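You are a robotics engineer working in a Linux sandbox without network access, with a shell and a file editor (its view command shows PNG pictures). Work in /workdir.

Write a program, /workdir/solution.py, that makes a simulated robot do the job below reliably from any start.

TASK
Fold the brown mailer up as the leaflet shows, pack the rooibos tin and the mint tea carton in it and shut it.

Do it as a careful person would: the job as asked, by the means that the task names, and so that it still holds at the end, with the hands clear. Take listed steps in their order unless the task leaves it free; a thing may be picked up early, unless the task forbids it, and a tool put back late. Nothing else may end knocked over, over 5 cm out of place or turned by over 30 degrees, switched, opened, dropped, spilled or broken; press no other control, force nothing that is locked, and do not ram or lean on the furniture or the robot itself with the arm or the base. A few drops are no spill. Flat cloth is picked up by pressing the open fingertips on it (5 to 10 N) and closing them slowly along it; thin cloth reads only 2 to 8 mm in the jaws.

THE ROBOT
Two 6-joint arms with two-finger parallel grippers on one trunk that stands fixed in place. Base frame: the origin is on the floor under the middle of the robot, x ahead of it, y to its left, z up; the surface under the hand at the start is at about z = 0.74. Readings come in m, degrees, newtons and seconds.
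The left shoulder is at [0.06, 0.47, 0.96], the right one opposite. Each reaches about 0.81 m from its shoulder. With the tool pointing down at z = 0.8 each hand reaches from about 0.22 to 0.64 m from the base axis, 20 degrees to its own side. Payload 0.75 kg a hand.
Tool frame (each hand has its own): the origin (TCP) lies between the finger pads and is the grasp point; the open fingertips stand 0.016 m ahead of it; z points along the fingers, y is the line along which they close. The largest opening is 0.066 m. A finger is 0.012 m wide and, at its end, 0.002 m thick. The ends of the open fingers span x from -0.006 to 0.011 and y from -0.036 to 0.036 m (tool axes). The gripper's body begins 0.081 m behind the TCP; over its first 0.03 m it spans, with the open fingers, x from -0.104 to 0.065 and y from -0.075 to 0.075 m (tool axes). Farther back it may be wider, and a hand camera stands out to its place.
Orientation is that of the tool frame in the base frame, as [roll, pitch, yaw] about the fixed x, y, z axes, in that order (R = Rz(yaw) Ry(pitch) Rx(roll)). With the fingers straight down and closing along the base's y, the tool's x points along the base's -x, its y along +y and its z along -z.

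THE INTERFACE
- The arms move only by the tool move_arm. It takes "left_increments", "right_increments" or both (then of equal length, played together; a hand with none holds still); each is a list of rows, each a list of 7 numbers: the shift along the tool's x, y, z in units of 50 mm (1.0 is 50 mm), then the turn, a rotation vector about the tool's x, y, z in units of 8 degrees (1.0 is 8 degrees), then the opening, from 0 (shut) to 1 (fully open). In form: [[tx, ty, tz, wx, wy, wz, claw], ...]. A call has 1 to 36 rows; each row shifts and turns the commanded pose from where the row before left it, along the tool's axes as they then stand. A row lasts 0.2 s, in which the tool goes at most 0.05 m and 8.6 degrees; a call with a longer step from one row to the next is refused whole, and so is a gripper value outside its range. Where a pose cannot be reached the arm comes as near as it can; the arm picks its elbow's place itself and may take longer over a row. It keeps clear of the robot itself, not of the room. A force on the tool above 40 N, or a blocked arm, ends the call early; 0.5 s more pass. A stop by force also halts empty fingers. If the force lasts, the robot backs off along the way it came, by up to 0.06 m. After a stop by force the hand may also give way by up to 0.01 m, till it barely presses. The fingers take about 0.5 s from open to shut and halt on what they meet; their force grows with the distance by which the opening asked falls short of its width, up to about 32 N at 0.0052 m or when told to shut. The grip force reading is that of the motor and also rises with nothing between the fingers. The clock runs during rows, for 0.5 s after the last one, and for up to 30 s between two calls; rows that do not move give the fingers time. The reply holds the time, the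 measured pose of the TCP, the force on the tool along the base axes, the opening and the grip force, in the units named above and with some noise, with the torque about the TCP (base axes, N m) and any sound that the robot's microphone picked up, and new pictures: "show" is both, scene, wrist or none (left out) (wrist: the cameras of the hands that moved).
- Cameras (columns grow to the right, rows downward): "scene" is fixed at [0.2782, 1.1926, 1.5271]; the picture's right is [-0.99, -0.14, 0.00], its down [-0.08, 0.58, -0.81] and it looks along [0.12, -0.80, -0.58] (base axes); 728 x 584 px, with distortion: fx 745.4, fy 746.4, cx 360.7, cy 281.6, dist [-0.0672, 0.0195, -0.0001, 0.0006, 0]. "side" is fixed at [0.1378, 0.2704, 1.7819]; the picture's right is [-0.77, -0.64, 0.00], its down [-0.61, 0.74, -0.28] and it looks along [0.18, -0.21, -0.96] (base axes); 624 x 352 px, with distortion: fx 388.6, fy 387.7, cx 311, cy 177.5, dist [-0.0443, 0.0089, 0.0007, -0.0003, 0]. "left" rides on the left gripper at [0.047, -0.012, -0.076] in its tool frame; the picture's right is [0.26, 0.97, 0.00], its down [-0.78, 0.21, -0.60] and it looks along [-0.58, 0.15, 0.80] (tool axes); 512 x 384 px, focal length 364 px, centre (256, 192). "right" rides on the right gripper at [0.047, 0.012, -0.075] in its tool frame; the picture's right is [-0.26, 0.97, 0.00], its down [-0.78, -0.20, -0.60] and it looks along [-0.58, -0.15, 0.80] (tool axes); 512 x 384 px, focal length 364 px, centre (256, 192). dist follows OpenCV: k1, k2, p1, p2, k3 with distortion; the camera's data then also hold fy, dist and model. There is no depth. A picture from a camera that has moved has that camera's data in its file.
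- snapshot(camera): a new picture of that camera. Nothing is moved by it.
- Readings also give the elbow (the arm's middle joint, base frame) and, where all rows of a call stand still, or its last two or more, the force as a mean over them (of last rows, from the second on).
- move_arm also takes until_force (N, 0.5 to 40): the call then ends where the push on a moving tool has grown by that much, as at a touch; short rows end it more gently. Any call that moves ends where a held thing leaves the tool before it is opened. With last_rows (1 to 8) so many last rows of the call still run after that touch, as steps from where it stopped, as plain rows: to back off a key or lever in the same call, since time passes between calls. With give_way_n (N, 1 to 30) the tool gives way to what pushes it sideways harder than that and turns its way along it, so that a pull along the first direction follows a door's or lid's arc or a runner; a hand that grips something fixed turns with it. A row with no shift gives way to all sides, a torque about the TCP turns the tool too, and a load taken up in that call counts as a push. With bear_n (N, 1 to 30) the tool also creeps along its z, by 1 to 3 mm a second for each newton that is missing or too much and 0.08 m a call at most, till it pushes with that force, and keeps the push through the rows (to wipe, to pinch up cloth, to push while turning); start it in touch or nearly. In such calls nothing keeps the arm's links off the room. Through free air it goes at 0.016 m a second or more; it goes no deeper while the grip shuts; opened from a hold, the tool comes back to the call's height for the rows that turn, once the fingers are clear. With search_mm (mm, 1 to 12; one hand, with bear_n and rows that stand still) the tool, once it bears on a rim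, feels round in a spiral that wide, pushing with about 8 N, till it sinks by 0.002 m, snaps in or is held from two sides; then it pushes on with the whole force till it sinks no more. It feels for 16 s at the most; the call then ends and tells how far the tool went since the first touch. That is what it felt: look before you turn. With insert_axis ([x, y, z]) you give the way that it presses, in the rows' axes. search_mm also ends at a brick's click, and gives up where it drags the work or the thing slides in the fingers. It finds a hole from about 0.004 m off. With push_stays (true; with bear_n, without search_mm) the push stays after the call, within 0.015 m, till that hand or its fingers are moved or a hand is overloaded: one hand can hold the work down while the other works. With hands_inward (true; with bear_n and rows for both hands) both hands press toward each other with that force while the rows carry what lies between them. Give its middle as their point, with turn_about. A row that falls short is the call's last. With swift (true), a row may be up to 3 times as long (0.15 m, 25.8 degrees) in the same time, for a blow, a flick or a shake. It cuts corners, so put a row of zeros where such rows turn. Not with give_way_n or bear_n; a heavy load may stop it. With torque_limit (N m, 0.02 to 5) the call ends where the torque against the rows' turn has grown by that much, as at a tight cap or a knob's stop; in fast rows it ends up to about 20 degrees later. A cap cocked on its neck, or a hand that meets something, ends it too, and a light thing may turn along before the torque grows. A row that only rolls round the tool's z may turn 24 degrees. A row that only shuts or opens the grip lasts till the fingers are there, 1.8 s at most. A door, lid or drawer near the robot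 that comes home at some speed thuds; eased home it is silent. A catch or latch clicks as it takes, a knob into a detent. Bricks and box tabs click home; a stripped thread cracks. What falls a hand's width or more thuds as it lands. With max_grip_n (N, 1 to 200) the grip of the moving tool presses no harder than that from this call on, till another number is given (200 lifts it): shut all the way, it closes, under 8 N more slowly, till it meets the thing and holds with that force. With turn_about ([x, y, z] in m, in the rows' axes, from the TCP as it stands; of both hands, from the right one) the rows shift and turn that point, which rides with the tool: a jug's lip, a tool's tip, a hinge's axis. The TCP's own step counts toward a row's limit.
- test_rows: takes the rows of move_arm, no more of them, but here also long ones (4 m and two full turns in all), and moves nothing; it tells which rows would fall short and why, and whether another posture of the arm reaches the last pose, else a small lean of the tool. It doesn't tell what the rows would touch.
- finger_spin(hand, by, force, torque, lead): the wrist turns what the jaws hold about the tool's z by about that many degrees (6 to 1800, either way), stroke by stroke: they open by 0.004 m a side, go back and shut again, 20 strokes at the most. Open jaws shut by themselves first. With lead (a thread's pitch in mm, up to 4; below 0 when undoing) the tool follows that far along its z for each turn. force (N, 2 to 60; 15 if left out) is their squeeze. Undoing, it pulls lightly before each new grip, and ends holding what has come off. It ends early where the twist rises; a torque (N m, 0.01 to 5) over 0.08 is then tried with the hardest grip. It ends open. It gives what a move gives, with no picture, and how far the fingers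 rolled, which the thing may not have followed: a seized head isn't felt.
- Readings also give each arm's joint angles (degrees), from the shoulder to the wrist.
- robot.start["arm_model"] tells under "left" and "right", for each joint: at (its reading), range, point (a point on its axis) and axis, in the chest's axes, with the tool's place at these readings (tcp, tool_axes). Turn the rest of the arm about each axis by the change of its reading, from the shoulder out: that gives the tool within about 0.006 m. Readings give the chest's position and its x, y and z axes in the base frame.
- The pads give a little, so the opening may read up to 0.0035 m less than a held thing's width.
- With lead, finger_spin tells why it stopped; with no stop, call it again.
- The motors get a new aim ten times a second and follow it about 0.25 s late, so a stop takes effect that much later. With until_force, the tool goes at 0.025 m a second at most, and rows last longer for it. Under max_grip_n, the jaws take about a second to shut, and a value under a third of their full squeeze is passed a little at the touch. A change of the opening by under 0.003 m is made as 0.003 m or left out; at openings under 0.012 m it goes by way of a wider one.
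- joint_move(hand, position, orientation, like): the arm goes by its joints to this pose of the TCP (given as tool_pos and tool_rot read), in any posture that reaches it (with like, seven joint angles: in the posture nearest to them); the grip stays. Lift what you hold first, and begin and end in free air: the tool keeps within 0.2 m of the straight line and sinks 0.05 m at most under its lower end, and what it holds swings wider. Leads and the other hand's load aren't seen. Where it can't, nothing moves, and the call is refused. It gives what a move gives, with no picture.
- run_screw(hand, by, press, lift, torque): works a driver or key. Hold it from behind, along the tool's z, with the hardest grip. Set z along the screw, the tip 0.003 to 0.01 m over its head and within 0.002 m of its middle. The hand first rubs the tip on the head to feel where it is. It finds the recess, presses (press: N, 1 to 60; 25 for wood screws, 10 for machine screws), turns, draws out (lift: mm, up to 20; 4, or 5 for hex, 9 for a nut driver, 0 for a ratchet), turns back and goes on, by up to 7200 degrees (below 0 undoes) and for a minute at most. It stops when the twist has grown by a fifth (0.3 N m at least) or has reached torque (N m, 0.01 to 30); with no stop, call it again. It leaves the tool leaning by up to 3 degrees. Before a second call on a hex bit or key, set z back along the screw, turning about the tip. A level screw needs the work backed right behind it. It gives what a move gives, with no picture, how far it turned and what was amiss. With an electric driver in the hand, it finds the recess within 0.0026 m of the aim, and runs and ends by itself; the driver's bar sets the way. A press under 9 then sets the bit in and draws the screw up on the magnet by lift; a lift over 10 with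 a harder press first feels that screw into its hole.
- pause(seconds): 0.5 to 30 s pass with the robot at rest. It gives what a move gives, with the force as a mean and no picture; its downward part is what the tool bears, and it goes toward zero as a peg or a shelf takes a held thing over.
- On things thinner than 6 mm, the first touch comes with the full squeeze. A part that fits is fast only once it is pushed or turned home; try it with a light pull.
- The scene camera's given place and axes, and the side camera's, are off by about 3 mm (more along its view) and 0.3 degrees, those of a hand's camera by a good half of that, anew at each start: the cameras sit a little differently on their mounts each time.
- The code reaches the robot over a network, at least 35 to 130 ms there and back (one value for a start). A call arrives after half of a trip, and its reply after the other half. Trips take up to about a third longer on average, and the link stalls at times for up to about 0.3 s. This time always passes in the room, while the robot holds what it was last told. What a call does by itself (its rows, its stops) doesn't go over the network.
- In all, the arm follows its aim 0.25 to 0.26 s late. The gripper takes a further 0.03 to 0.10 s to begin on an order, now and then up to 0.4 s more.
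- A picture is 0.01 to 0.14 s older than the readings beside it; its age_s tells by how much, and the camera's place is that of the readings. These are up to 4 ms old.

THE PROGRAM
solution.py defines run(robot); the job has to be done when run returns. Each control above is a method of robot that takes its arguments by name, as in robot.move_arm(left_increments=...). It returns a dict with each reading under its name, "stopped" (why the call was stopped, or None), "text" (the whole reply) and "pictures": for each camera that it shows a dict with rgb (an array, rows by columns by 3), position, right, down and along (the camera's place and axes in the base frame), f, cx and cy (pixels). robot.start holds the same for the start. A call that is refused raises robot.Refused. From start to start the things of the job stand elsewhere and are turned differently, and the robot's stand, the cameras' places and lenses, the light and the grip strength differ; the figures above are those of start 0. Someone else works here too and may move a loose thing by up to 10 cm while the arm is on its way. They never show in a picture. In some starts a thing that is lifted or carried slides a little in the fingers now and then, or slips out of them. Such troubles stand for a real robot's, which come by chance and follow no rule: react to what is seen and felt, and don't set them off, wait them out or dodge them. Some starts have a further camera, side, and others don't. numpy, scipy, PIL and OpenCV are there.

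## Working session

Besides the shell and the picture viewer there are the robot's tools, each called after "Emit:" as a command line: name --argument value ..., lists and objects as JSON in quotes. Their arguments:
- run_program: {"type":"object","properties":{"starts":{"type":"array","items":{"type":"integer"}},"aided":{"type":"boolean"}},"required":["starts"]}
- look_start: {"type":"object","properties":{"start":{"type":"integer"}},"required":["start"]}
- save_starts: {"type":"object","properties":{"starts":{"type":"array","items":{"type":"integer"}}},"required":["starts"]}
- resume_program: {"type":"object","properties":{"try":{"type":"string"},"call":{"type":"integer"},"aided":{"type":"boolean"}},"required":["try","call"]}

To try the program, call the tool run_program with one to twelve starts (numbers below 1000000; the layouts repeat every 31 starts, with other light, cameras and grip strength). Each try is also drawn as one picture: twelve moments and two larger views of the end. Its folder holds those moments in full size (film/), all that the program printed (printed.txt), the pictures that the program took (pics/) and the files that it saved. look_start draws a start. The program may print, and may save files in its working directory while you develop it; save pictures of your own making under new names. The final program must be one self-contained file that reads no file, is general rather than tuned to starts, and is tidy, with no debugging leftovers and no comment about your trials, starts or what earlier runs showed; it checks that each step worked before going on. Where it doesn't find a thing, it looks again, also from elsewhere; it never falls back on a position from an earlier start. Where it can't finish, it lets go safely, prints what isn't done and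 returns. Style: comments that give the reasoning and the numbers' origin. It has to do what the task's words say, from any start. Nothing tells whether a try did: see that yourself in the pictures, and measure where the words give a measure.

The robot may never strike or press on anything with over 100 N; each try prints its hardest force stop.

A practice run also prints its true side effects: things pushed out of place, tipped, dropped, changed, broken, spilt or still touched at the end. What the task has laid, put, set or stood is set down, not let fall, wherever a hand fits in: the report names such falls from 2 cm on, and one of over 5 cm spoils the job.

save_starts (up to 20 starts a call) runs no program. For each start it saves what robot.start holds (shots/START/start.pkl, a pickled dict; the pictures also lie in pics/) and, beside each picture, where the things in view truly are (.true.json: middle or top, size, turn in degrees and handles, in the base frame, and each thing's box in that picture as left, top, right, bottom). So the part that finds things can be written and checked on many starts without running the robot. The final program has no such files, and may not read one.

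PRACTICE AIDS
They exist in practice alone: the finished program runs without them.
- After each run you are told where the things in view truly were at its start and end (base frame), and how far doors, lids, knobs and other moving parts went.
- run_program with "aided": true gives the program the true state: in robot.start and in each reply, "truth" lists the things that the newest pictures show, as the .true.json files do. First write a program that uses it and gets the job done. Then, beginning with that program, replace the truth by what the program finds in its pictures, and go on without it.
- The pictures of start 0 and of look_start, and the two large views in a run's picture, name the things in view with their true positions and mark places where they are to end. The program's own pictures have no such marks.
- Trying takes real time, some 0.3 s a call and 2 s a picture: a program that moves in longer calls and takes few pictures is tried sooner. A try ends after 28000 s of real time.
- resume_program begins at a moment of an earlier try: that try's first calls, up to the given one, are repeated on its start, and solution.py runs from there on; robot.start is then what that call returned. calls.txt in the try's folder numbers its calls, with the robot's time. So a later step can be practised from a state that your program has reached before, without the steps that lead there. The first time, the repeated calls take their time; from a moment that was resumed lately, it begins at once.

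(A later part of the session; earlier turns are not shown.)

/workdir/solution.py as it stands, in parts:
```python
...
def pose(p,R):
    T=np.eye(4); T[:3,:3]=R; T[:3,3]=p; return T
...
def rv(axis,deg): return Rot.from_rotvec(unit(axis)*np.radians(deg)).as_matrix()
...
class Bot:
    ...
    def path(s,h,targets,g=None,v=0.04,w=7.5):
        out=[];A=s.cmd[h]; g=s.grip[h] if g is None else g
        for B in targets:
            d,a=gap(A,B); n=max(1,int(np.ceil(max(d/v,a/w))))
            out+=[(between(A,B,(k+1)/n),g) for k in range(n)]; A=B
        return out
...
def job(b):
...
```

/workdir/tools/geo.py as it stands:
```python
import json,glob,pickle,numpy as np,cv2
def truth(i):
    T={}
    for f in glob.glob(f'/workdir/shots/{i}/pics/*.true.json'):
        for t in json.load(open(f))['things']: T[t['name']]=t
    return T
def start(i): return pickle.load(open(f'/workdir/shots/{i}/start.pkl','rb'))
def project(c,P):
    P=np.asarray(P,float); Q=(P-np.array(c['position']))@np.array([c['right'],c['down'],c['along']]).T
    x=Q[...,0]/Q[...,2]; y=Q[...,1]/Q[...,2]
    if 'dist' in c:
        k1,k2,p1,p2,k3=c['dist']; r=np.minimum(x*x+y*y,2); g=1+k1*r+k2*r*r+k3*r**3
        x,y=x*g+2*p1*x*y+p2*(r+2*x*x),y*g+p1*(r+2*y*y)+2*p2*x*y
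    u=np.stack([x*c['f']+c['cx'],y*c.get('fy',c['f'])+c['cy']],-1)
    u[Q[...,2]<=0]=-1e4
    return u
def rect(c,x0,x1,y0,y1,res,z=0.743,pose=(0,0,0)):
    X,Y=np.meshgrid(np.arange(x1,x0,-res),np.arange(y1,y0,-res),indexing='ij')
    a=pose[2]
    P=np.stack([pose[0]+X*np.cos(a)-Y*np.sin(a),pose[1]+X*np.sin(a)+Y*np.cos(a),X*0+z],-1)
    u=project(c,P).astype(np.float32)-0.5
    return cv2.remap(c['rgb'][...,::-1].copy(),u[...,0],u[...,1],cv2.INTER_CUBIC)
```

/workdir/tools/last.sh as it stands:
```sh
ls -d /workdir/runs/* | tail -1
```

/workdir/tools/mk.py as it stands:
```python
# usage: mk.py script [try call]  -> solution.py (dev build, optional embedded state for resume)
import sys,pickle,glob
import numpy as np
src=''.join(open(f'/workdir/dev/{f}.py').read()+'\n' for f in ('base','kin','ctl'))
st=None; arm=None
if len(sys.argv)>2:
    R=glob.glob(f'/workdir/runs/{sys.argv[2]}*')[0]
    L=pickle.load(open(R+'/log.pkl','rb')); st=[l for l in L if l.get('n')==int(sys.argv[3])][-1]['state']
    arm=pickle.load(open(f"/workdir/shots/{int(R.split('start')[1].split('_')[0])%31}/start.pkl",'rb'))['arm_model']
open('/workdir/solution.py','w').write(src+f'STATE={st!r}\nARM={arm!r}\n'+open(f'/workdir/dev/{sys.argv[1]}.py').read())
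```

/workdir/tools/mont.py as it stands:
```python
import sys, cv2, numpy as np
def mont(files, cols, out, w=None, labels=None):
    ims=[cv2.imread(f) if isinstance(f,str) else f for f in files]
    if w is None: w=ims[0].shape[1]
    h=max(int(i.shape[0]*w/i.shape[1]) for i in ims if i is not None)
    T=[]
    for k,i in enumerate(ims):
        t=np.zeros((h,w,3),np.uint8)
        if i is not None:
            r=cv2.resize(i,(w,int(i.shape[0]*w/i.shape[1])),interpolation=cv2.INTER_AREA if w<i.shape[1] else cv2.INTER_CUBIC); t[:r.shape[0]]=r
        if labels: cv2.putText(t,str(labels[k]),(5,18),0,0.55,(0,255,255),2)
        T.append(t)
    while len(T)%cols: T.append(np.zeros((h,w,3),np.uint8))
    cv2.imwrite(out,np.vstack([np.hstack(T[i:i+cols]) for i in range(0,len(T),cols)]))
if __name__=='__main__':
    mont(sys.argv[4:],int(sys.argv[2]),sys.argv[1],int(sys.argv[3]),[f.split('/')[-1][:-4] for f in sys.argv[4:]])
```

Emit:
run_program --starts '[23,21]' --aided true

```text
start 23: the program ran to its end; ended at 104 s after 53 calls; force stops 0; side effects: none; picture: runs/010_start23/film.png
truly, at the start (base frame, m): brown mailer middle [0.354, 0.008, 0.741], turned -88.0 degrees; rooibos tin middle [0.506, 0.273, 0.749], turned -129.0 degrees; brown mailer inside top [0.358, 0.008, 0.743], turned -88.0 degrees; mint tea carton middle [0.276, -0.292, 0.749], turned -69.0 degrees; brown mailer left outer wall middle [0.351, 0.138, 0.741], turned to -0.0 degrees (shut 90.0, open 0.0); brown mailer left wall top middle [0.35, 0.173, 0.741], turned to 0.0 degrees (shut 90.0, open 0.0); brown mailer left inner wall middle [0.349, 0.207, 0.741], turned to 0.0 degrees (shut 90.0, open 0.0); brown mailer left front ear middle [0.265, 0.126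, 0.741], turned to -0.0 degrees (shut 90.0, open 0.0); brown mailer right wall top middle [0.359, -0.156, 0.741], turned to 0.0 degrees (shut 90.0, open 0.0); brown mailer right front ear middle [0.271, -0.114, 0.741], turned to -0.0 degrees (shut 90.0, open 0.0); brown mailer right outer wall middle [0.358, -0.122, 0.741], turned to -0.0 degrees (shut 90.0, open 0.0); brown mailer right inner wall middle [0.36, -0.191, 0.741], turned to 0.0 degrees (shut 90.0, open 0.0); brown mailer left back ear middle [0.438, 0.131, 0.741], turned to 0.0 degrees (shut 90.0, open 0.0); brown mailer right back ear middle [0.444, -0.109, 0.741], turned to 0.0 degrees (shut 90.0, open 0.0); brown mailer front wall middle [0.267, 0.006, 0.741], turned to 0.0 degrees (shut 90.0, open 0.0); brown mailer back wall middle [0.443, 0.011, 0.741], turned to -0.0 degrees (shut 90.0, open 0.0)
truly, at the end (base frame, m): brown mailer middle [0.354, 0.008, 0.741], turned -88.0 degrees; rooibos tin middle [0.506, 0.273, 0.749], turned -129.0 degrees; brown mailer inside top [0.358, 0.008, 0.743], turned -88.0 degrees; mint tea carton middle [0.276, -0.292, 0.749], turned -69.0 degrees; brown mailer back wall middle [0.443, 0.011, 0.741], turned to -0.0 degrees (shut 90.0, open 0.0); brown mailer front wall middle [0.267, 0.006, 0.741], turned to 0.0 degrees (shut 90.0, open 0.0); brown mailer left outer wall middle [0.351, 0.138, 0.741], turned to -0.0 degrees (shut 90.0, open 0.0); brown mailer left back ear middle [0.438, 0.131, 0.741], turned to 0.0 degrees (shut 90.0, open 0.0); brown mailer right outer wall middle [0.358, -0.122, 0.741], turned to -0.0 degrees (shut 90.0, open 0.0); brown mailer right back ear middle [0.444, -0.109, 0.741], turned to 0.0 degrees (shut 90.0, open 0.0); brown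 mailer lid middle [0.529, 0.013, 0.741], turned to -0.0 degrees (shut 90.0, open 0.0); brown mailer left front ear middle [0.265, 0.126, 0.741], turned to -0.0 degrees (shut 90.0, open 0.0); brown mailer left wall top middle [0.35, 0.173, 0.741], turned to 0.0 degrees (shut 90.0, open 0.0); brown mailer right front ear middle [0.271, -0.114, 0.741], turned to -0.0 degrees (shut 90.0, open 0.0); brown mailer right wall top middle [0.359, -0.156, 0.741], turned to 0.0 degrees (shut 90.0, open 0.0); brown mailer left lid wing middle [0.526, 0.123, 0.741], turned to 0.0 degrees (shut 90.0, open 0.0)
truly, parts that move: brown mailer left outer wall turns from 90 (shut) to 0 (open) degrees: -0 at the start, -0 to -0 on the way, -0 at the end; brown mailer left wall top turns from 90 (shut) to 0 (open) degrees: 0 at the start, 0 to 0 on the way, 0 at the end; brown mailer left inner wall turns from 90 (shut) to 0 (open) degrees: 0 at the start, 0 to 0 on the way, 0 at the end; brown mailer left front ear turns from 90 (shut) to 0 (open) degrees: -0 at the start, -0 to -0 on the way, -0 at the end; brown mailer right wall top turns from 90 (shut) to 0 (open) degrees: 0 at the start, 0 to 0 on the way, 0 at the end; brown mailer right front ear turns from 90 (shut) to 0 (open) degrees: -0 at the start, -0 to -0 on the way, -0 at the end; brown mailer right outer wall turns from 90 (shut) to 0 (open) degrees: -0 at the start, -0 to -0 on the way, -0 at the end; brown mailer right inner wall turns from 90 (shut) to 0 (open) degrees: 0 at the start, 0 to 0 on the way, 0 at the end

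start 21: the program ran to its end; ended at 103 s after 53 calls; force stops 2, the hardest at 44 N; side effects: none; picture: runs/010_start21/film.png
truly, at the start (base frame, m): brown mailer middle [0.324, -0.055, 0.741], turned -96.0 degrees; rooibos tin middle [0.338, 0.246, 0.749], turned -173.0 degrees; brown mailer inside top [0.328, -0.055, 0.743], turned -96.0 degrees; mint tea carton middle [0.456, -0.327, 0.749], turned -73.0 degrees; brown mailer right inner wall middle [0.304, -0.253, 0.741], turned to 0.0 degrees (shut 90.0, open 0.0); brown mailer right wall top middle [0.308, -0.219, 0.741], turned to 0.0 degrees (shut 90.0, open 0.0); brown mailer right back ear middle [0.398, -0.183, 0.741], turned to 0.0 degrees (shut 90.0, open 0.0); brown mailer right outer wall middle [0.311, -0.184, 0.741], turned to -0.0 degrees (shut 90.0, open 0.0); brown mailer right lid wing middle [0.487, -0.182, 0.741], turned to 0.0 degrees (shut 90.0, open 0.0); brown mailer right front ear middle [0.226, -0.166, 0.741], turned to -0.0 degrees (shut 90.0, open 0.0); brown mailer left wall top middle [0.34, 0.109, 0.741], turned to 0.0 degrees (shut 90.0, open 0.0); brown mailer left inner wall middle [0.343, 0.143, 0.741], turned to 0.0 degrees (shut 90.0, open 0.0); brown mailer left outer wall middle [0.336, 0.075, 0.741], turned to -0.0 degrees (shut 90.0, open 0.0); brown mailer left front ear middle [0.249, 0.073, 0.741], turned to -0.0 degrees (shut 90.0, open 0.0); brown mailer left back ear middle [0.421, 0.056, 0.741], turned to 0.0 degrees (shut 90.0, open 0.0); brown mailer back wall middle [0.411, -0.063, 0.741], turned to -0.0 degrees (shut 90.0, open 0.0)
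truly, at the end (base frame, m): brown mailer middle [0.306, -0.05, 0.742], turned -99.0 degrees; rooibos tin middle [0.338, 0.246, 0.749], turned -173.0 degrees; brown mailer inside top [0.31, -0.051, 0.743], turned -99.0 degrees; mint tea carton middle [0.456, -0.327, 0.749], turned -73.0 degrees; brown mailer tuck flap middle [0.56, -0.089, 0.742], turned to 0.0 degrees (shut 90.0, open 0.0); brown mailer left back ear middle [0.41, 0.056, 0.742], turned to 0.0 degrees (shut 90.0, open 0.0); brown mailer lid middle [0.479, -0.076, 0.742], turned to 0.0 degrees (shut 90.0, open 0.0); brown mailer right lid wing middle [0.462, -0.185, 0.742], turned to 0.0 degrees (shut 90.0, open 0.0); brown mailer back wall middle [0.393, -0.063, 0.742], turned to -0.0 degrees (shut 90.0, open 0.0); brown mailer left outer wall middle [0.326, 0.079, 0.742], turned to 0.0 degrees (shut 90.0, open 0.0); brown mailer left wall top middle [0.331, 0.113, 0.742], turned to 0.0 degrees (shut 90.0, open 0.0); brown mailer left lid wing middle [0.496, 0.033, 0.742], turned to 0.0 degrees (shut 90.0, open 0.0); brown mailer left inner wall middle [0.336, 0.147, 0.742], turned to 0.0 degrees (shut 90.0, open 0.0); brown mailer left front ear middle [0.238, 0.082, 0.742], turned to 0.0 degrees (shut 90.0, open 0.0); leaflet middle [0.725, 0.031, 0.873], turned -93.0 degrees; brown mailer right back ear middle [0.374, -0.182, 0.742], turned to 0.0 degrees (shut 90.0, open 0.0)
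truly, parts that move: brown mailer right inner wall turns from 90 (shut) to 0 (open) degrees: 0 at the start, 0 to 0.1 on the way, 0.1 at the end; brown mailer right wall top turns from 90 (shut) to 0 (open) degrees: 0 at the start, -0.3 to 0 on the way, -0.2 at the end; brown mailer right back ear turns from 90 (shut) to 0 (open) degrees: 0 at the start, 0 to 0 on the way, 0 at the end; brown mailer right outer wall turns from 90 (shut) to 0 (open) degrees: -0 at the start, -0.1 to 0.1 on the way, 0 at the end; brown mailer right lid wing turns from 90 (shut) to 0 (open) degrees: 0 at the start, 0 to 0 on the way, 0 at the end; brown mailer right front ear turns from 90 (shut) to 0 (open) degrees: -0 at the start, -0 to -0 on the way, 0 at the end; brown mailer left wall top turns from 90 (shut) to 0 (open) degrees: 0 at the start, 0 to 0 on the way, 0 at the end; brown mailer left inner wall turns from 90 (shut) to 0 (open) degrees: 0 at the start, 0 to 0 on the way, 0 at the end
```

```bash
cd /workdir; ls runs; R=$(ls -d runs/*start23 | tail -1); grep -c . $R/out.txt; grep -i stop $R/out.txt | cut -c1-200; python3 tools/mont.py tmp/m.png 6 320 $(ls $R/pics/*left.png | tail -24)
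```

```text
003_start23
004_start5
005_start23
006_start5
007_start5
008_start5
009_start18
010_start21
010_start23
52
```

View /workdir/tmp/m.png

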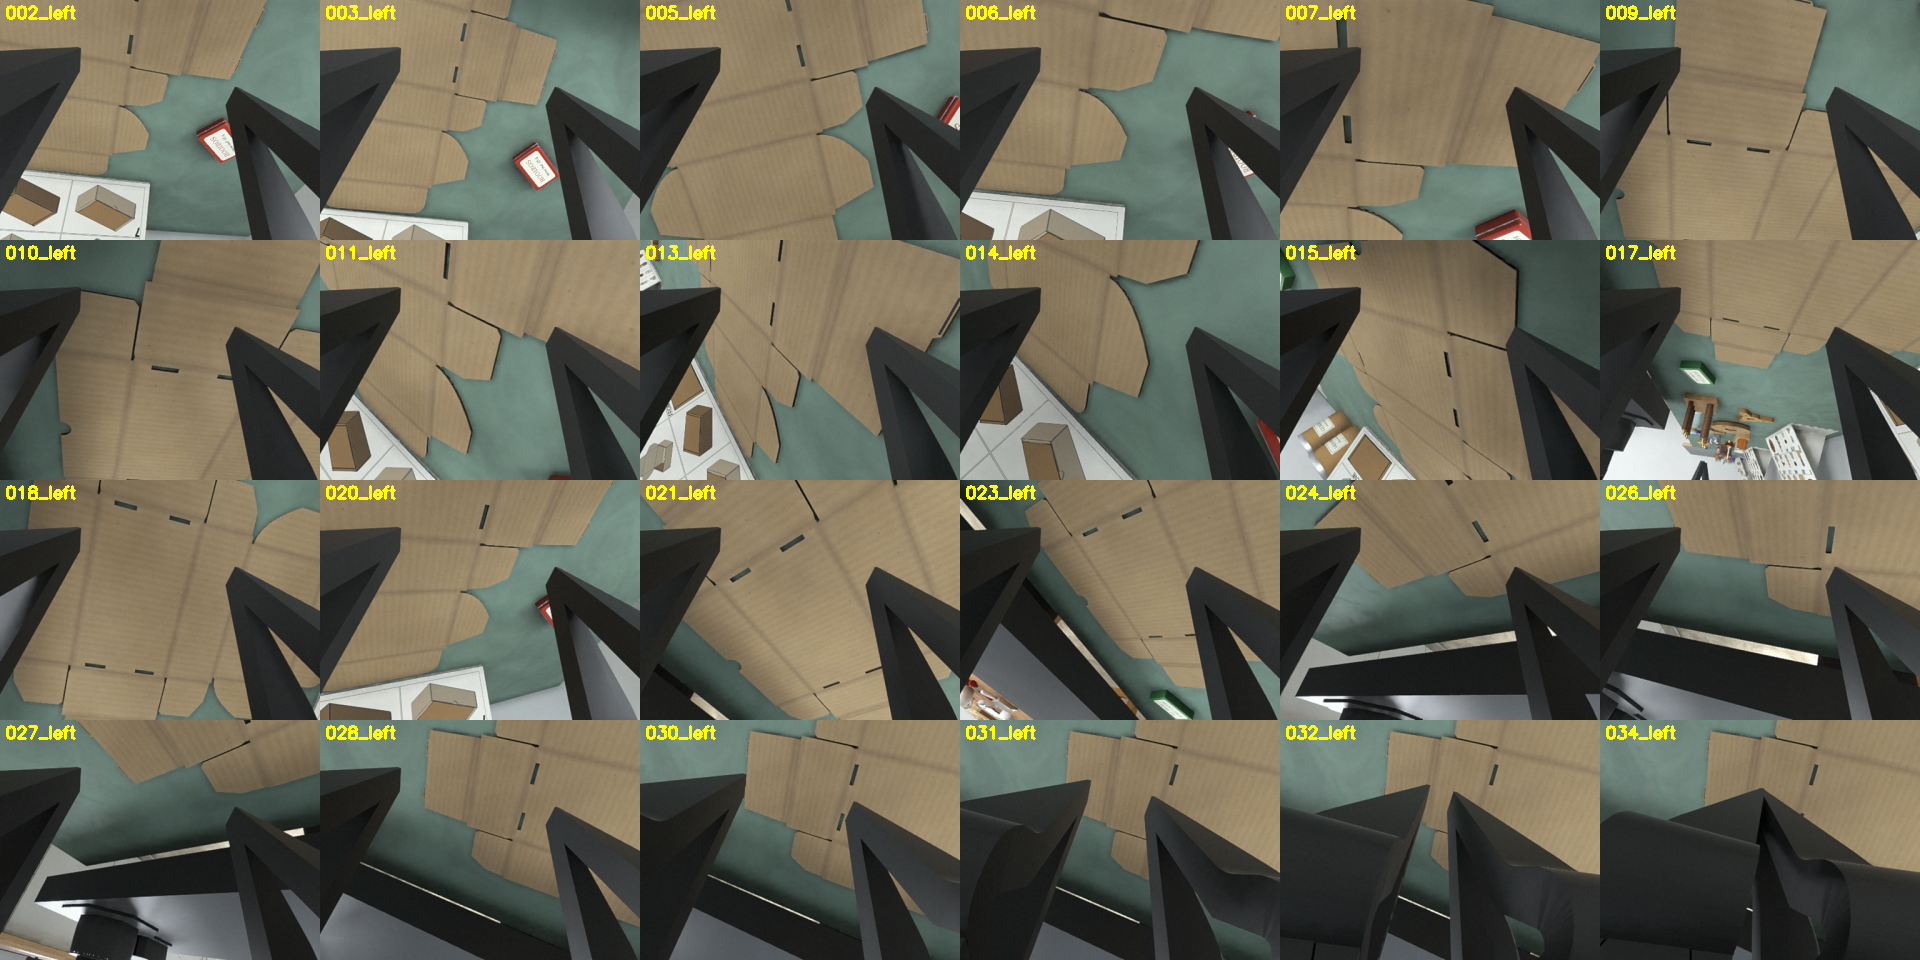

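```bash
cd /workdir
cat > dev/card.py <<'E'
THICK=0.0028
def _arc(cx,cy,r,a0,a1,n=5): return [(cx+r*np.cos(a),cy+r*np.sin(a)) for a in np.radians(np.linspace(a0,a1,n))]
def _sym(half): return half+[(x,-y) for x,y in half[::-1]]
def make_panels():
    P={}
    P['base']=(None,None,None,_sym([(-56.5,98.3),(56.5,98.3)]))
    P['front']=('base',(-56.5,0),(0,1),_sym(_arc(-119,0,10,0,90)+[(-119,95),(-56.5,95)]))
    P['back']=('base',(56.5,0),(0,-1),_sym([(56.5,95),(119.5,95)]))
    P['lid']=('back',(119.5,0),(0,-1),_sym([(119.5,87),(229.2,87)]))
    P['tuck']=('lid',(229.2,0),(0,-1),_sym([(229.2,83)]+_arc(268,65,18,90,0)))
    for n,s in (('L',1),('R',-1)):
        m=lambda pts:[(x,s*y) for x,y in pts]
        ear=[(58.5,95),(58.5,142),(62,146),(101,146),(117,119),(117,95)]
        P['fear'+n]=('front',(0,95*s),(s,0),m([(-x,y) for x,y in ear]))
        P['bear'+n]=('back',(0,95*s),(s,0),m(ear))
        P['wing'+n]=('lid',(0,87*s),(s,0),m([(121,87),(124,100),(132,112),(142,123),(156,133),(171,141),(205,141),(224,87)]))
        P['outer'+n]=('base',(0,98.3*s),(s,0),m([(-57.5,98.3),(-57.5,161.4),(57.5,161.4),(57.5,98.3)]))
        P['top'+n]=('outer'+n,(0,161.4*s),(s,0),m([(-53,161.4),(-53,168.1),(53,168.1),(53,161.4)]))
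        P['inner'+n]=('top'+n,(0,168.1*s),(s,0),m([(-53,168.1),(-53,228.5),(-41,228.5),(-39,231),(-20,231),(-18,228.5),(18,228.5),(20,231),(39,231),(41,228.5),(53,228.5),(53,168.1)]))
    return P
PANELS=make_panels()
SLOTS=[[(x*18,s*89.5),(x*41,s*89.5),(x*41,s*93.5),(x*18,s*93.5)] for x in (1,-1) for s in (1,-1)]
E
cat > tmp/flat.py <<'E'
import sys; sys.path.insert(0,'/workdir/tools')
for f in ('base','kin','card'): exec(open(f'/workdir/dev/{f}.py').read())
from geo import project,rect,truth,start; from mont import mont
from scipy.optimize import minimize
from scipy.ndimage import map_coordinates
RES=0.5; X0,Y0=-200,-330
def raster():
    im=np.zeros((1120,1320),np.uint8)
    f=lambda p:np.round(((np.array(p)[:,::-1]-[Y0,X0])/RES)*16).astype(np.int32)
    for k,v in PANELS.items(): cv2.fillPoly(im,[f(v[3])],255,8,4)
    for s in SLOTS: cv2.fillPoly(im,[f(s)],0,8,4)
    return im
MASK=raster()
def samples():
    S=[]
    for poly in [v[3] for v in PANELS.values()]+SLOTS:
        p=np.array(poly,float)
        for a,c in zip(p,np.roll(p,-1,0)):
            L=np.linalg.norm(c-a)
            if L<1: continue
            t=(c-a)/L; n=np.array([t[1],-t[0]]); k=max(1,int(L/3))
            for u in (np.arange(k)+.5)/k:
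                q=a+u*(c-a); ins=lambda d:MASK[int(round((q+d*n-[X0,Y0])[0]/RES)),int(round((q+d*n-[X0,Y0])[1]/RES))]>0
                if ins(0.9)!=ins(-0.9): S.append((*q,*t,*(n if ins(-0.9) else -n)))
    return np.array(S)
SAM=samples()
def cam_pose(c): return pose(c['position'],np.array([c['right'],c['down'],c['along']]).T)
def with_pose(c,T): return {**c,'position':T[:3,3],'right':T[:3,0],'down':T[:3,1],'along':T[:3,2]}
def perturb(T,x): return T@pose(x[:3],Rot.from_rotvec(x[3:6]).as_matrix())
def fitflat(c,B,T0=None,coarse=True):
    rgb=cv2.GaussianBlur(c['rgb'].astype(np.float32),(0,0),0.8)+3; R,G,Bl=rgb[...,0],rgb[...,1],rgb[...,2]
    card=((R/G>1.10)&(G/Bl>1.15)&(R/G<1.5)).astype(np.float32); green=((G/R>1.05)&(G>30)).astype(np.float32)
    T0=cam_pose(c) if T0 is None else T0; U,_,V=np.linalg.svd(T0[:3,:3]); T0[:3,:3]=U@V
    H,W=R.shape
    w=lambda p2:np.c_[p2/1e3,np.full(len(p2),THICK)]@B[:3,:3].T+B[:3,3]
    x=np.zeros(6); sig=np.array([.008]*3+[.06]*3)
    if coarse:
        vv,uu=np.mgrid[0:H:5,0:W:5]; lab=(card-green)[vv,uu]; ok=lab!=0; lab=lab[ok]
        ray=np.c_[(uu[ok]+.5-c['cx'])/c['f'],(vv[ok]+.5-c['cy'])/c['f'],np.ones(ok.sum())]
        for blur in (24,10,4):
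            M=cv2.GaussianBlur(MASK.astype(np.float32)/127.5-1,(0,0),blur)
            def cost(y):
                T=np.linalg.inv(B)@perturb(T0,y*sig); d=ray@T[:3,:3].T; t=(THICK-T[2,3])/np.minimum(d[:,2],-1e-3); p=(T[:2,3]+d[:,:2]*t[:,None])*1e3
                return -(lab*map_coordinates(M,((p-[X0,Y0])/RES).T,order=1,cval=-1)).sum()/8+0.5*y@y
            x=minimize(cost,x/sig,method='BFGS',options=dict(eps=1e-3,maxiter=30)).x*sig
    LR=np.log(R); P=w(SAM[:,:2]); Pn=w(SAM[:,:2]+SAM[:,4:6]*.5); Pt=w(SAM[:,:2]+SAM[:,2:4]*.5)
    for rng,s in ((12,4),(8,2),(5,1.2),(4,0.8),(4,.8)):
        pr=lambda x,P:project(with_pose(c,perturb(T0,x)),P)-0.5
        u=pr(x,P); t=pr(x,Pt)-u; t/=np.linalg.norm(t,axis=1)[:,None]+1e-9; n=np.c_[t[:,1],-t[:,0]]; n*=np.sign(((pr(x,Pn)-u)*n).sum(1))[:,None]
        d=np.arange(-rng,rng+.1,.5); q=u[:,None]+d[None,:,None]*n[:,None]; sm=lambda I,q:map_coordinates(I,[q[...,1],q[...,0]],order=1,cval=np.nan)
        g=(sm(R,q-.75*n[:,None])-sm(R,q+.75*n[:,None]))/sm(R,q-2*n[:,None])*sm(card,q-3*n[:,None]); g=np.nan_to_num(g)
        k=(g*np.exp(-.5*(d/rng)**2)).argmax(1); i=np.arange(len(k)); ok=(g[i,k]>0.08)&(k>0)&(k<len(d)-1); k=np.clip(k,1,len(d)-2)
        a,b_,c_=g[i,k-1],g[i,k],g[i,k+1]; m=d[k]+.5*np.clip(.5*(a-c_)/(a-2*b_+c_-1e-9),-1,1)
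        J=np.stack([((pr(x+np.eye(6)[j]*1e-5,P)-u)*n).sum(1)/1e-5 for j in range(6)],1)[ok]; mm=m[ok]; dx=np.zeros(6)
        for it in range(8):
            e=mm-J@dx; wt=1/(1+(e/s)**2)**2/1.0; A=J.T@(J*wt[:,None])+np.diag(1/sig**2); dx=np.linalg.solve(A,J.T@(wt*mm)-x/sig**2)
        x=x+dx
    mmpp=0.5/np.abs(((pr(x,Pn)-pr(x,P))*n).sum(1)[ok]+1e-9)
    return perturb(T0,x),x,np.linalg.inv(A),(np.where(ok)[0],mm-J@dx,mmpp)
def boxpose(st):
    m=truth(st)['brown mailer']; return pose([*m['centre'][:2],0.74],rv([0,0,1],m['yaw']+90))
if __name__=='__main__':
    L=pickle.load(open('runs/010_start23/log.pkl','rb')); B=boxpose(23); out=[]
    acc=0;wsum=0
    for l in L:
        if l['tag']!='view': continue
        for h,c in l['r']['pictures'].items():
            T,x,C,res=fitflat(c,B); e=res[1]
            print(h[0],(x[:3]*1e3).round(1),np.degrees(x[3:]).round(1),len(e),(abs(e)<1.5).mean().round(2),np.median(abs(e)).round(2),(np.sqrt(np.diag(C))[:3]*1e3).round(1))
            out.append((h,l['r'],T,C,res))
    pickle.dump(out,open('tmp/fit23.pkl','wb'))
E
time python3 tmp/flat.py
```

```text
l [ 0.5 -1.6  6.7] [-3.4  1.4  3.6] 230 0.93 0.31 [1.  1.4 0.4]
l [-3.2 -4.4  7.2] [-3.3  3.1  1.8] 293 0.92 0.36 [1.3 1.8 0.4]
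l [ -0.9 -13.2  12.9] [1.  5.9 1.4] 230 0.87 0.43 [0.6 0.9 0.3]
l [-15.6   8.   -2.2] [-4.6 -0.2  3. ] 165 0.89 0.33 [0.6 0.8 0.5]
l [-0.5  2.   5.1] [-2.   0.1  4.8] 146 0.81 0.55 [0.5 0.5 0.2]
l [3.6 4.3 3.3] [ 3.3 -0.5  3.7] 135 0.84 0.24 [0.3 0.5 0.3]
l [9.4 7.3 3.8] [ 3.7 -1.2  4. ] 149 0.93 0.17 [0.5 0.7 0.2]
l [  0.3 -10.3   2.2] [ 2.7 -0.7  4.7] 205 0.86 0.38 [0.3 0.5 0.5]
l [ -1.2 -11.4   1.6] [ 3.8 -1.2  3.2] 316 0.91 0.32 [0.2 0.2 0.2]
l [-1.7 -9.2  0. ] [2.9 0.8 3.9] 173 0.88 0.3 [0.4 0.4 0.4]
l [ -0.2 -15.1   2.7] [-0.  -2.8 -4.1] 73 0.52 1.39 [0.7 0.4 1.1]
l [-1.  -3.3  5.8] [ 3.1 -2.1  2.7] 226 0.93 0.31 [1.5 1.1 0.5]
l [1.1 4.4 0.5] [2.5 2.9 1.5] 264 0.94 0.37 [0.5 0.5 0.1]
l [-0.  -1.2  3.1] [-3.6  2.1  1.8] 229 0.95 0.3 [0.5 1.  0.4]
l [5.5 2.7 2.3] [ 4.1 -1.7  1.2] 190 0.97 0.23 [0.5 0.5 0.3]
l [-4.1 -1.9  6.6] [ 3.9 -0.3 -1.6] 248 0.98 0.25 [0.7 0.6 0.3]
l [ 0.8 -1.6  0.7] [-0.4 -3.5 -2.3] 131 0.85 0.49 [1.1 1.2 0.4]
l [ 2.2 -8.5 -3.6] [-0.4 -3.4 -2.1] 99 0.94 0.27 [1.6 1.9 0.8]
l [-5.4 -4.5 -2.6] [-1.3 -2.1 -2.2] 113 0.89 0.31 [2.7 2.3 1. ]
l [ 4.1  1.6 -2.2] [ 3.  -3.  -1.3] 202 0.88 0.31 [1.4 1.6 0.5]
r [10.2 -8.1 -3.8] [-0.1 -0.6  5.5] 232 0.91 0.36 [1.7 1.5 0.4]
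r [10.1 -7.9 -3.7] [-0.1 -0.6  5.5] 233 0.91 0.36 [1.6 1.5 0.4]
r [10.  -8.  -3.7] [-0.1 -0.6  5.5] 232 0.91 0.34 [1.6 1.5 0.4]
r [10.1 -8.1 -3.7] [-0.1 -0.6  5.5] 232 0.91 0.34 [1.7 1.5 0.4]
r [ 9.7 -4.5 -2.8] [ 0.6 -0.7  6. ] 287 0.92 0.36 [0.8 0.9 0.4]
r [8.4 1.  5.3] [-3.6 -2.4  4.2] 481 0.96 0.25 [0.4 0.5 0.3]
r [8.2 1.  4.5] [-3.3 -2.   4.8] 344 0.97 0.28 [0.5 0.6 0.4]
r [ 3.5 -0.   0.3] [-3.3 -1.9  4.9] 300 0.9 0.35 [0.4 0.4 0.3]
r [1.4 0.7 2.8] [-4.  -2.8  3.7] 360 0.93 0.3 [0.4 0.4 0.5]
r [ 5.9  2.8 -4. ] [-3.2 -2.4  5.6] 239 0.9 0.25 [0.7 0.5 0.6]
r [0.9 3.1 3.6] [-3.5 -3.7  4.5] 489 0.97 0.31 [0.4 0.4 0.3]
r [ 7.7 -1.5  2.7] [-3.8 -3.8  4. ] 273 1.0 0.26 [2.  1.7 1. ]
r [ 7.  -0.2  2.3] [-3.8 -2.1  4.3] 234 1.0 0.27 [1.7 2.  1.2]
r [ 6.5 -0.1  2.6] [-3.6 -2.   4.2] 232 0.98 0.28 [1.7 2.1 1.2]
r [6.8 0.7 3.6] [-3.7 -3.1  3.1] 193 0.99 0.24 [2.3 2.  1.5]
r [6.5 0.5 3.5] [-3.7 -3.   3.1] 193 0.99 0.22 [2.3 1.9 1.4]
r [6.1 0.8 3.7] [-3.6 -3.1  3.2] 191 0.99 0.2 [2.3 1.9 1.4]
r [6.1 0.4 3.6] [-3.7 -3.1  3.2] 193 0.99 0.24 [2.3 2.  1.5]
r [-2.   4.5 -5.1] [-2.8 -3.3  2.1] 98 0.99 0.25 [3.9 5.9 4.2]
r [-1.8  3.3 -5.9] [-3.  -3.3  2.1] 97 0.98 0.22 [3.9 6.1 4.3]
real	0m39.422s
user	0m37.867s
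sys	0m0.482s
```

```bash
cd /workdir; cat > tmp/t.py <<'E'
exec(open('tmp/flat.py').read().split("if __name__")[0])
L=pickle.load(open('runs/010_start23/log.pkl','rb'))
for l in (L[16],L[17],L[27]): print([k for k in l['r'] if not k.startswith(('left_','right_'))]); print([t for t in l['r']['text'].split('\n') if not t.startswith(('left_','right_','chest'))])
out=pickle.load(open('tmp/fit23.pkl','rb')); B=boxpose(23)
res=0.00025; acc=0; ws=0
for k,(h,r,T,C,rs) in enumerate(out):
    if k==10 or k>30: continue
    c=with_pose(r['pictures'][h],T)
    rgb=c['rgb']; good=cv2.erode((cv2.morphologyEx((rgb[...,:].astype(int).ptp(2) if 0 else np.ptp(rgb.astype(int),axis=2)>12).astype(np.uint8),cv2.MORPH_CLOSE,np.ones((15,15)))),np.ones((7,7)),borderValue=0)
    c2={**c,'rgb':np.dstack([good*255]*3).astype(np.uint8)}
    pose_=(*B[:2,3],np.arctan2(B[1,0],B[0,0]))
    for s in (1,-1):
        im=rect(c,-0.13,0.30,-0.24,0.24,res,0.74+THICK,pose_).astype(np.float32); g=rect(c2,-0.13,0.30,-0.24,0.24,res,0.74+THICK,pose_)[...,0]/255.
        X,Y=np.meshgrid(np.arange(.3,-.13,-res),np.arange(.24,-.24,-res),indexing='ij'); cp=(np.linalg.inv(B)@T)[:3,3]
        d2=(X-cp[0])**2+(Y-cp[1])**2+cp[2]**2; w=g*(cp[2]/d2**1.5)**3
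        if s<0: im=np.roll(im[:,::-1],1,1); w=np.roll(w[:,::-1],1,1)
        acc=acc+im*w[...,None]; ws=ws+w
m=(acc/(ws[...,None]+1e-9)).astype(np.uint8)[:,:1010]
m=np.ascontiguousarray(m); cv2.imwrite('tmp/mosaic.png',m)
f=lambda p:np.round(np.c_[(240-np.array(p)[:,1])/.25,(300-np.array(p)[:,0])/.25]*16).astype(np.int32)
o=m.copy()
for v in [v[3] for v in PANELS.values()]+SLOTS: cv2.polylines(o,[f(v)],True,(255,0,0),1,cv2.LINE_AA,4)
cv2.imwrite('tmp/m.png',cv2.rotate(cv2.addWeighted(o,.5,m,.5,0),cv2.ROTATE_90_CLOCKWISE))
E
python3 tmp/t.py
```

```text
['stopped', 'text', 'clock', "left joints allow a turn about the tool's z of", 'chest position', 'chest axes', 'truth', 'pictures']
['clock: 43.8', "left joints allow a turn about the tool's z of: [80.0, -260.0]"]
['stopped', 'text', 'clock', 'left hand out of reach, approached as far as the arm can', "left joints allow a turn about the tool's z of", 'chest position', 'chest axes', 'truth', 'pictures']
['clock: 47.8', 'left hand out of reach, approached as far as the arm can: row 16 (row 16: joint 6 at its end (1 is at the shoulder); short by 0.001 m and 3.0 degrees)', "left joints allow a turn about the tool's z of: [0.0, -350.0]"]
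['stopped', 'text', 'clock', 'right hand out of reach, approached as far as the arm can', "right joints allow a turn about the tool's z of", 'the left wrist leant on something, up to 7 N', 'chest position', 'chest axes', 'truth', 'pictures']
['clock: 65.6', 'right hand out of reach, approached as far as the arm can: row 1 (row 1: the arm would meet the other arm; short by 0.019 m and 5.0 degrees)', "right joints allow a turn about the tool's z of: [0.0, -40.0]", 'the left wrist leant on something, up to 7 N']
```

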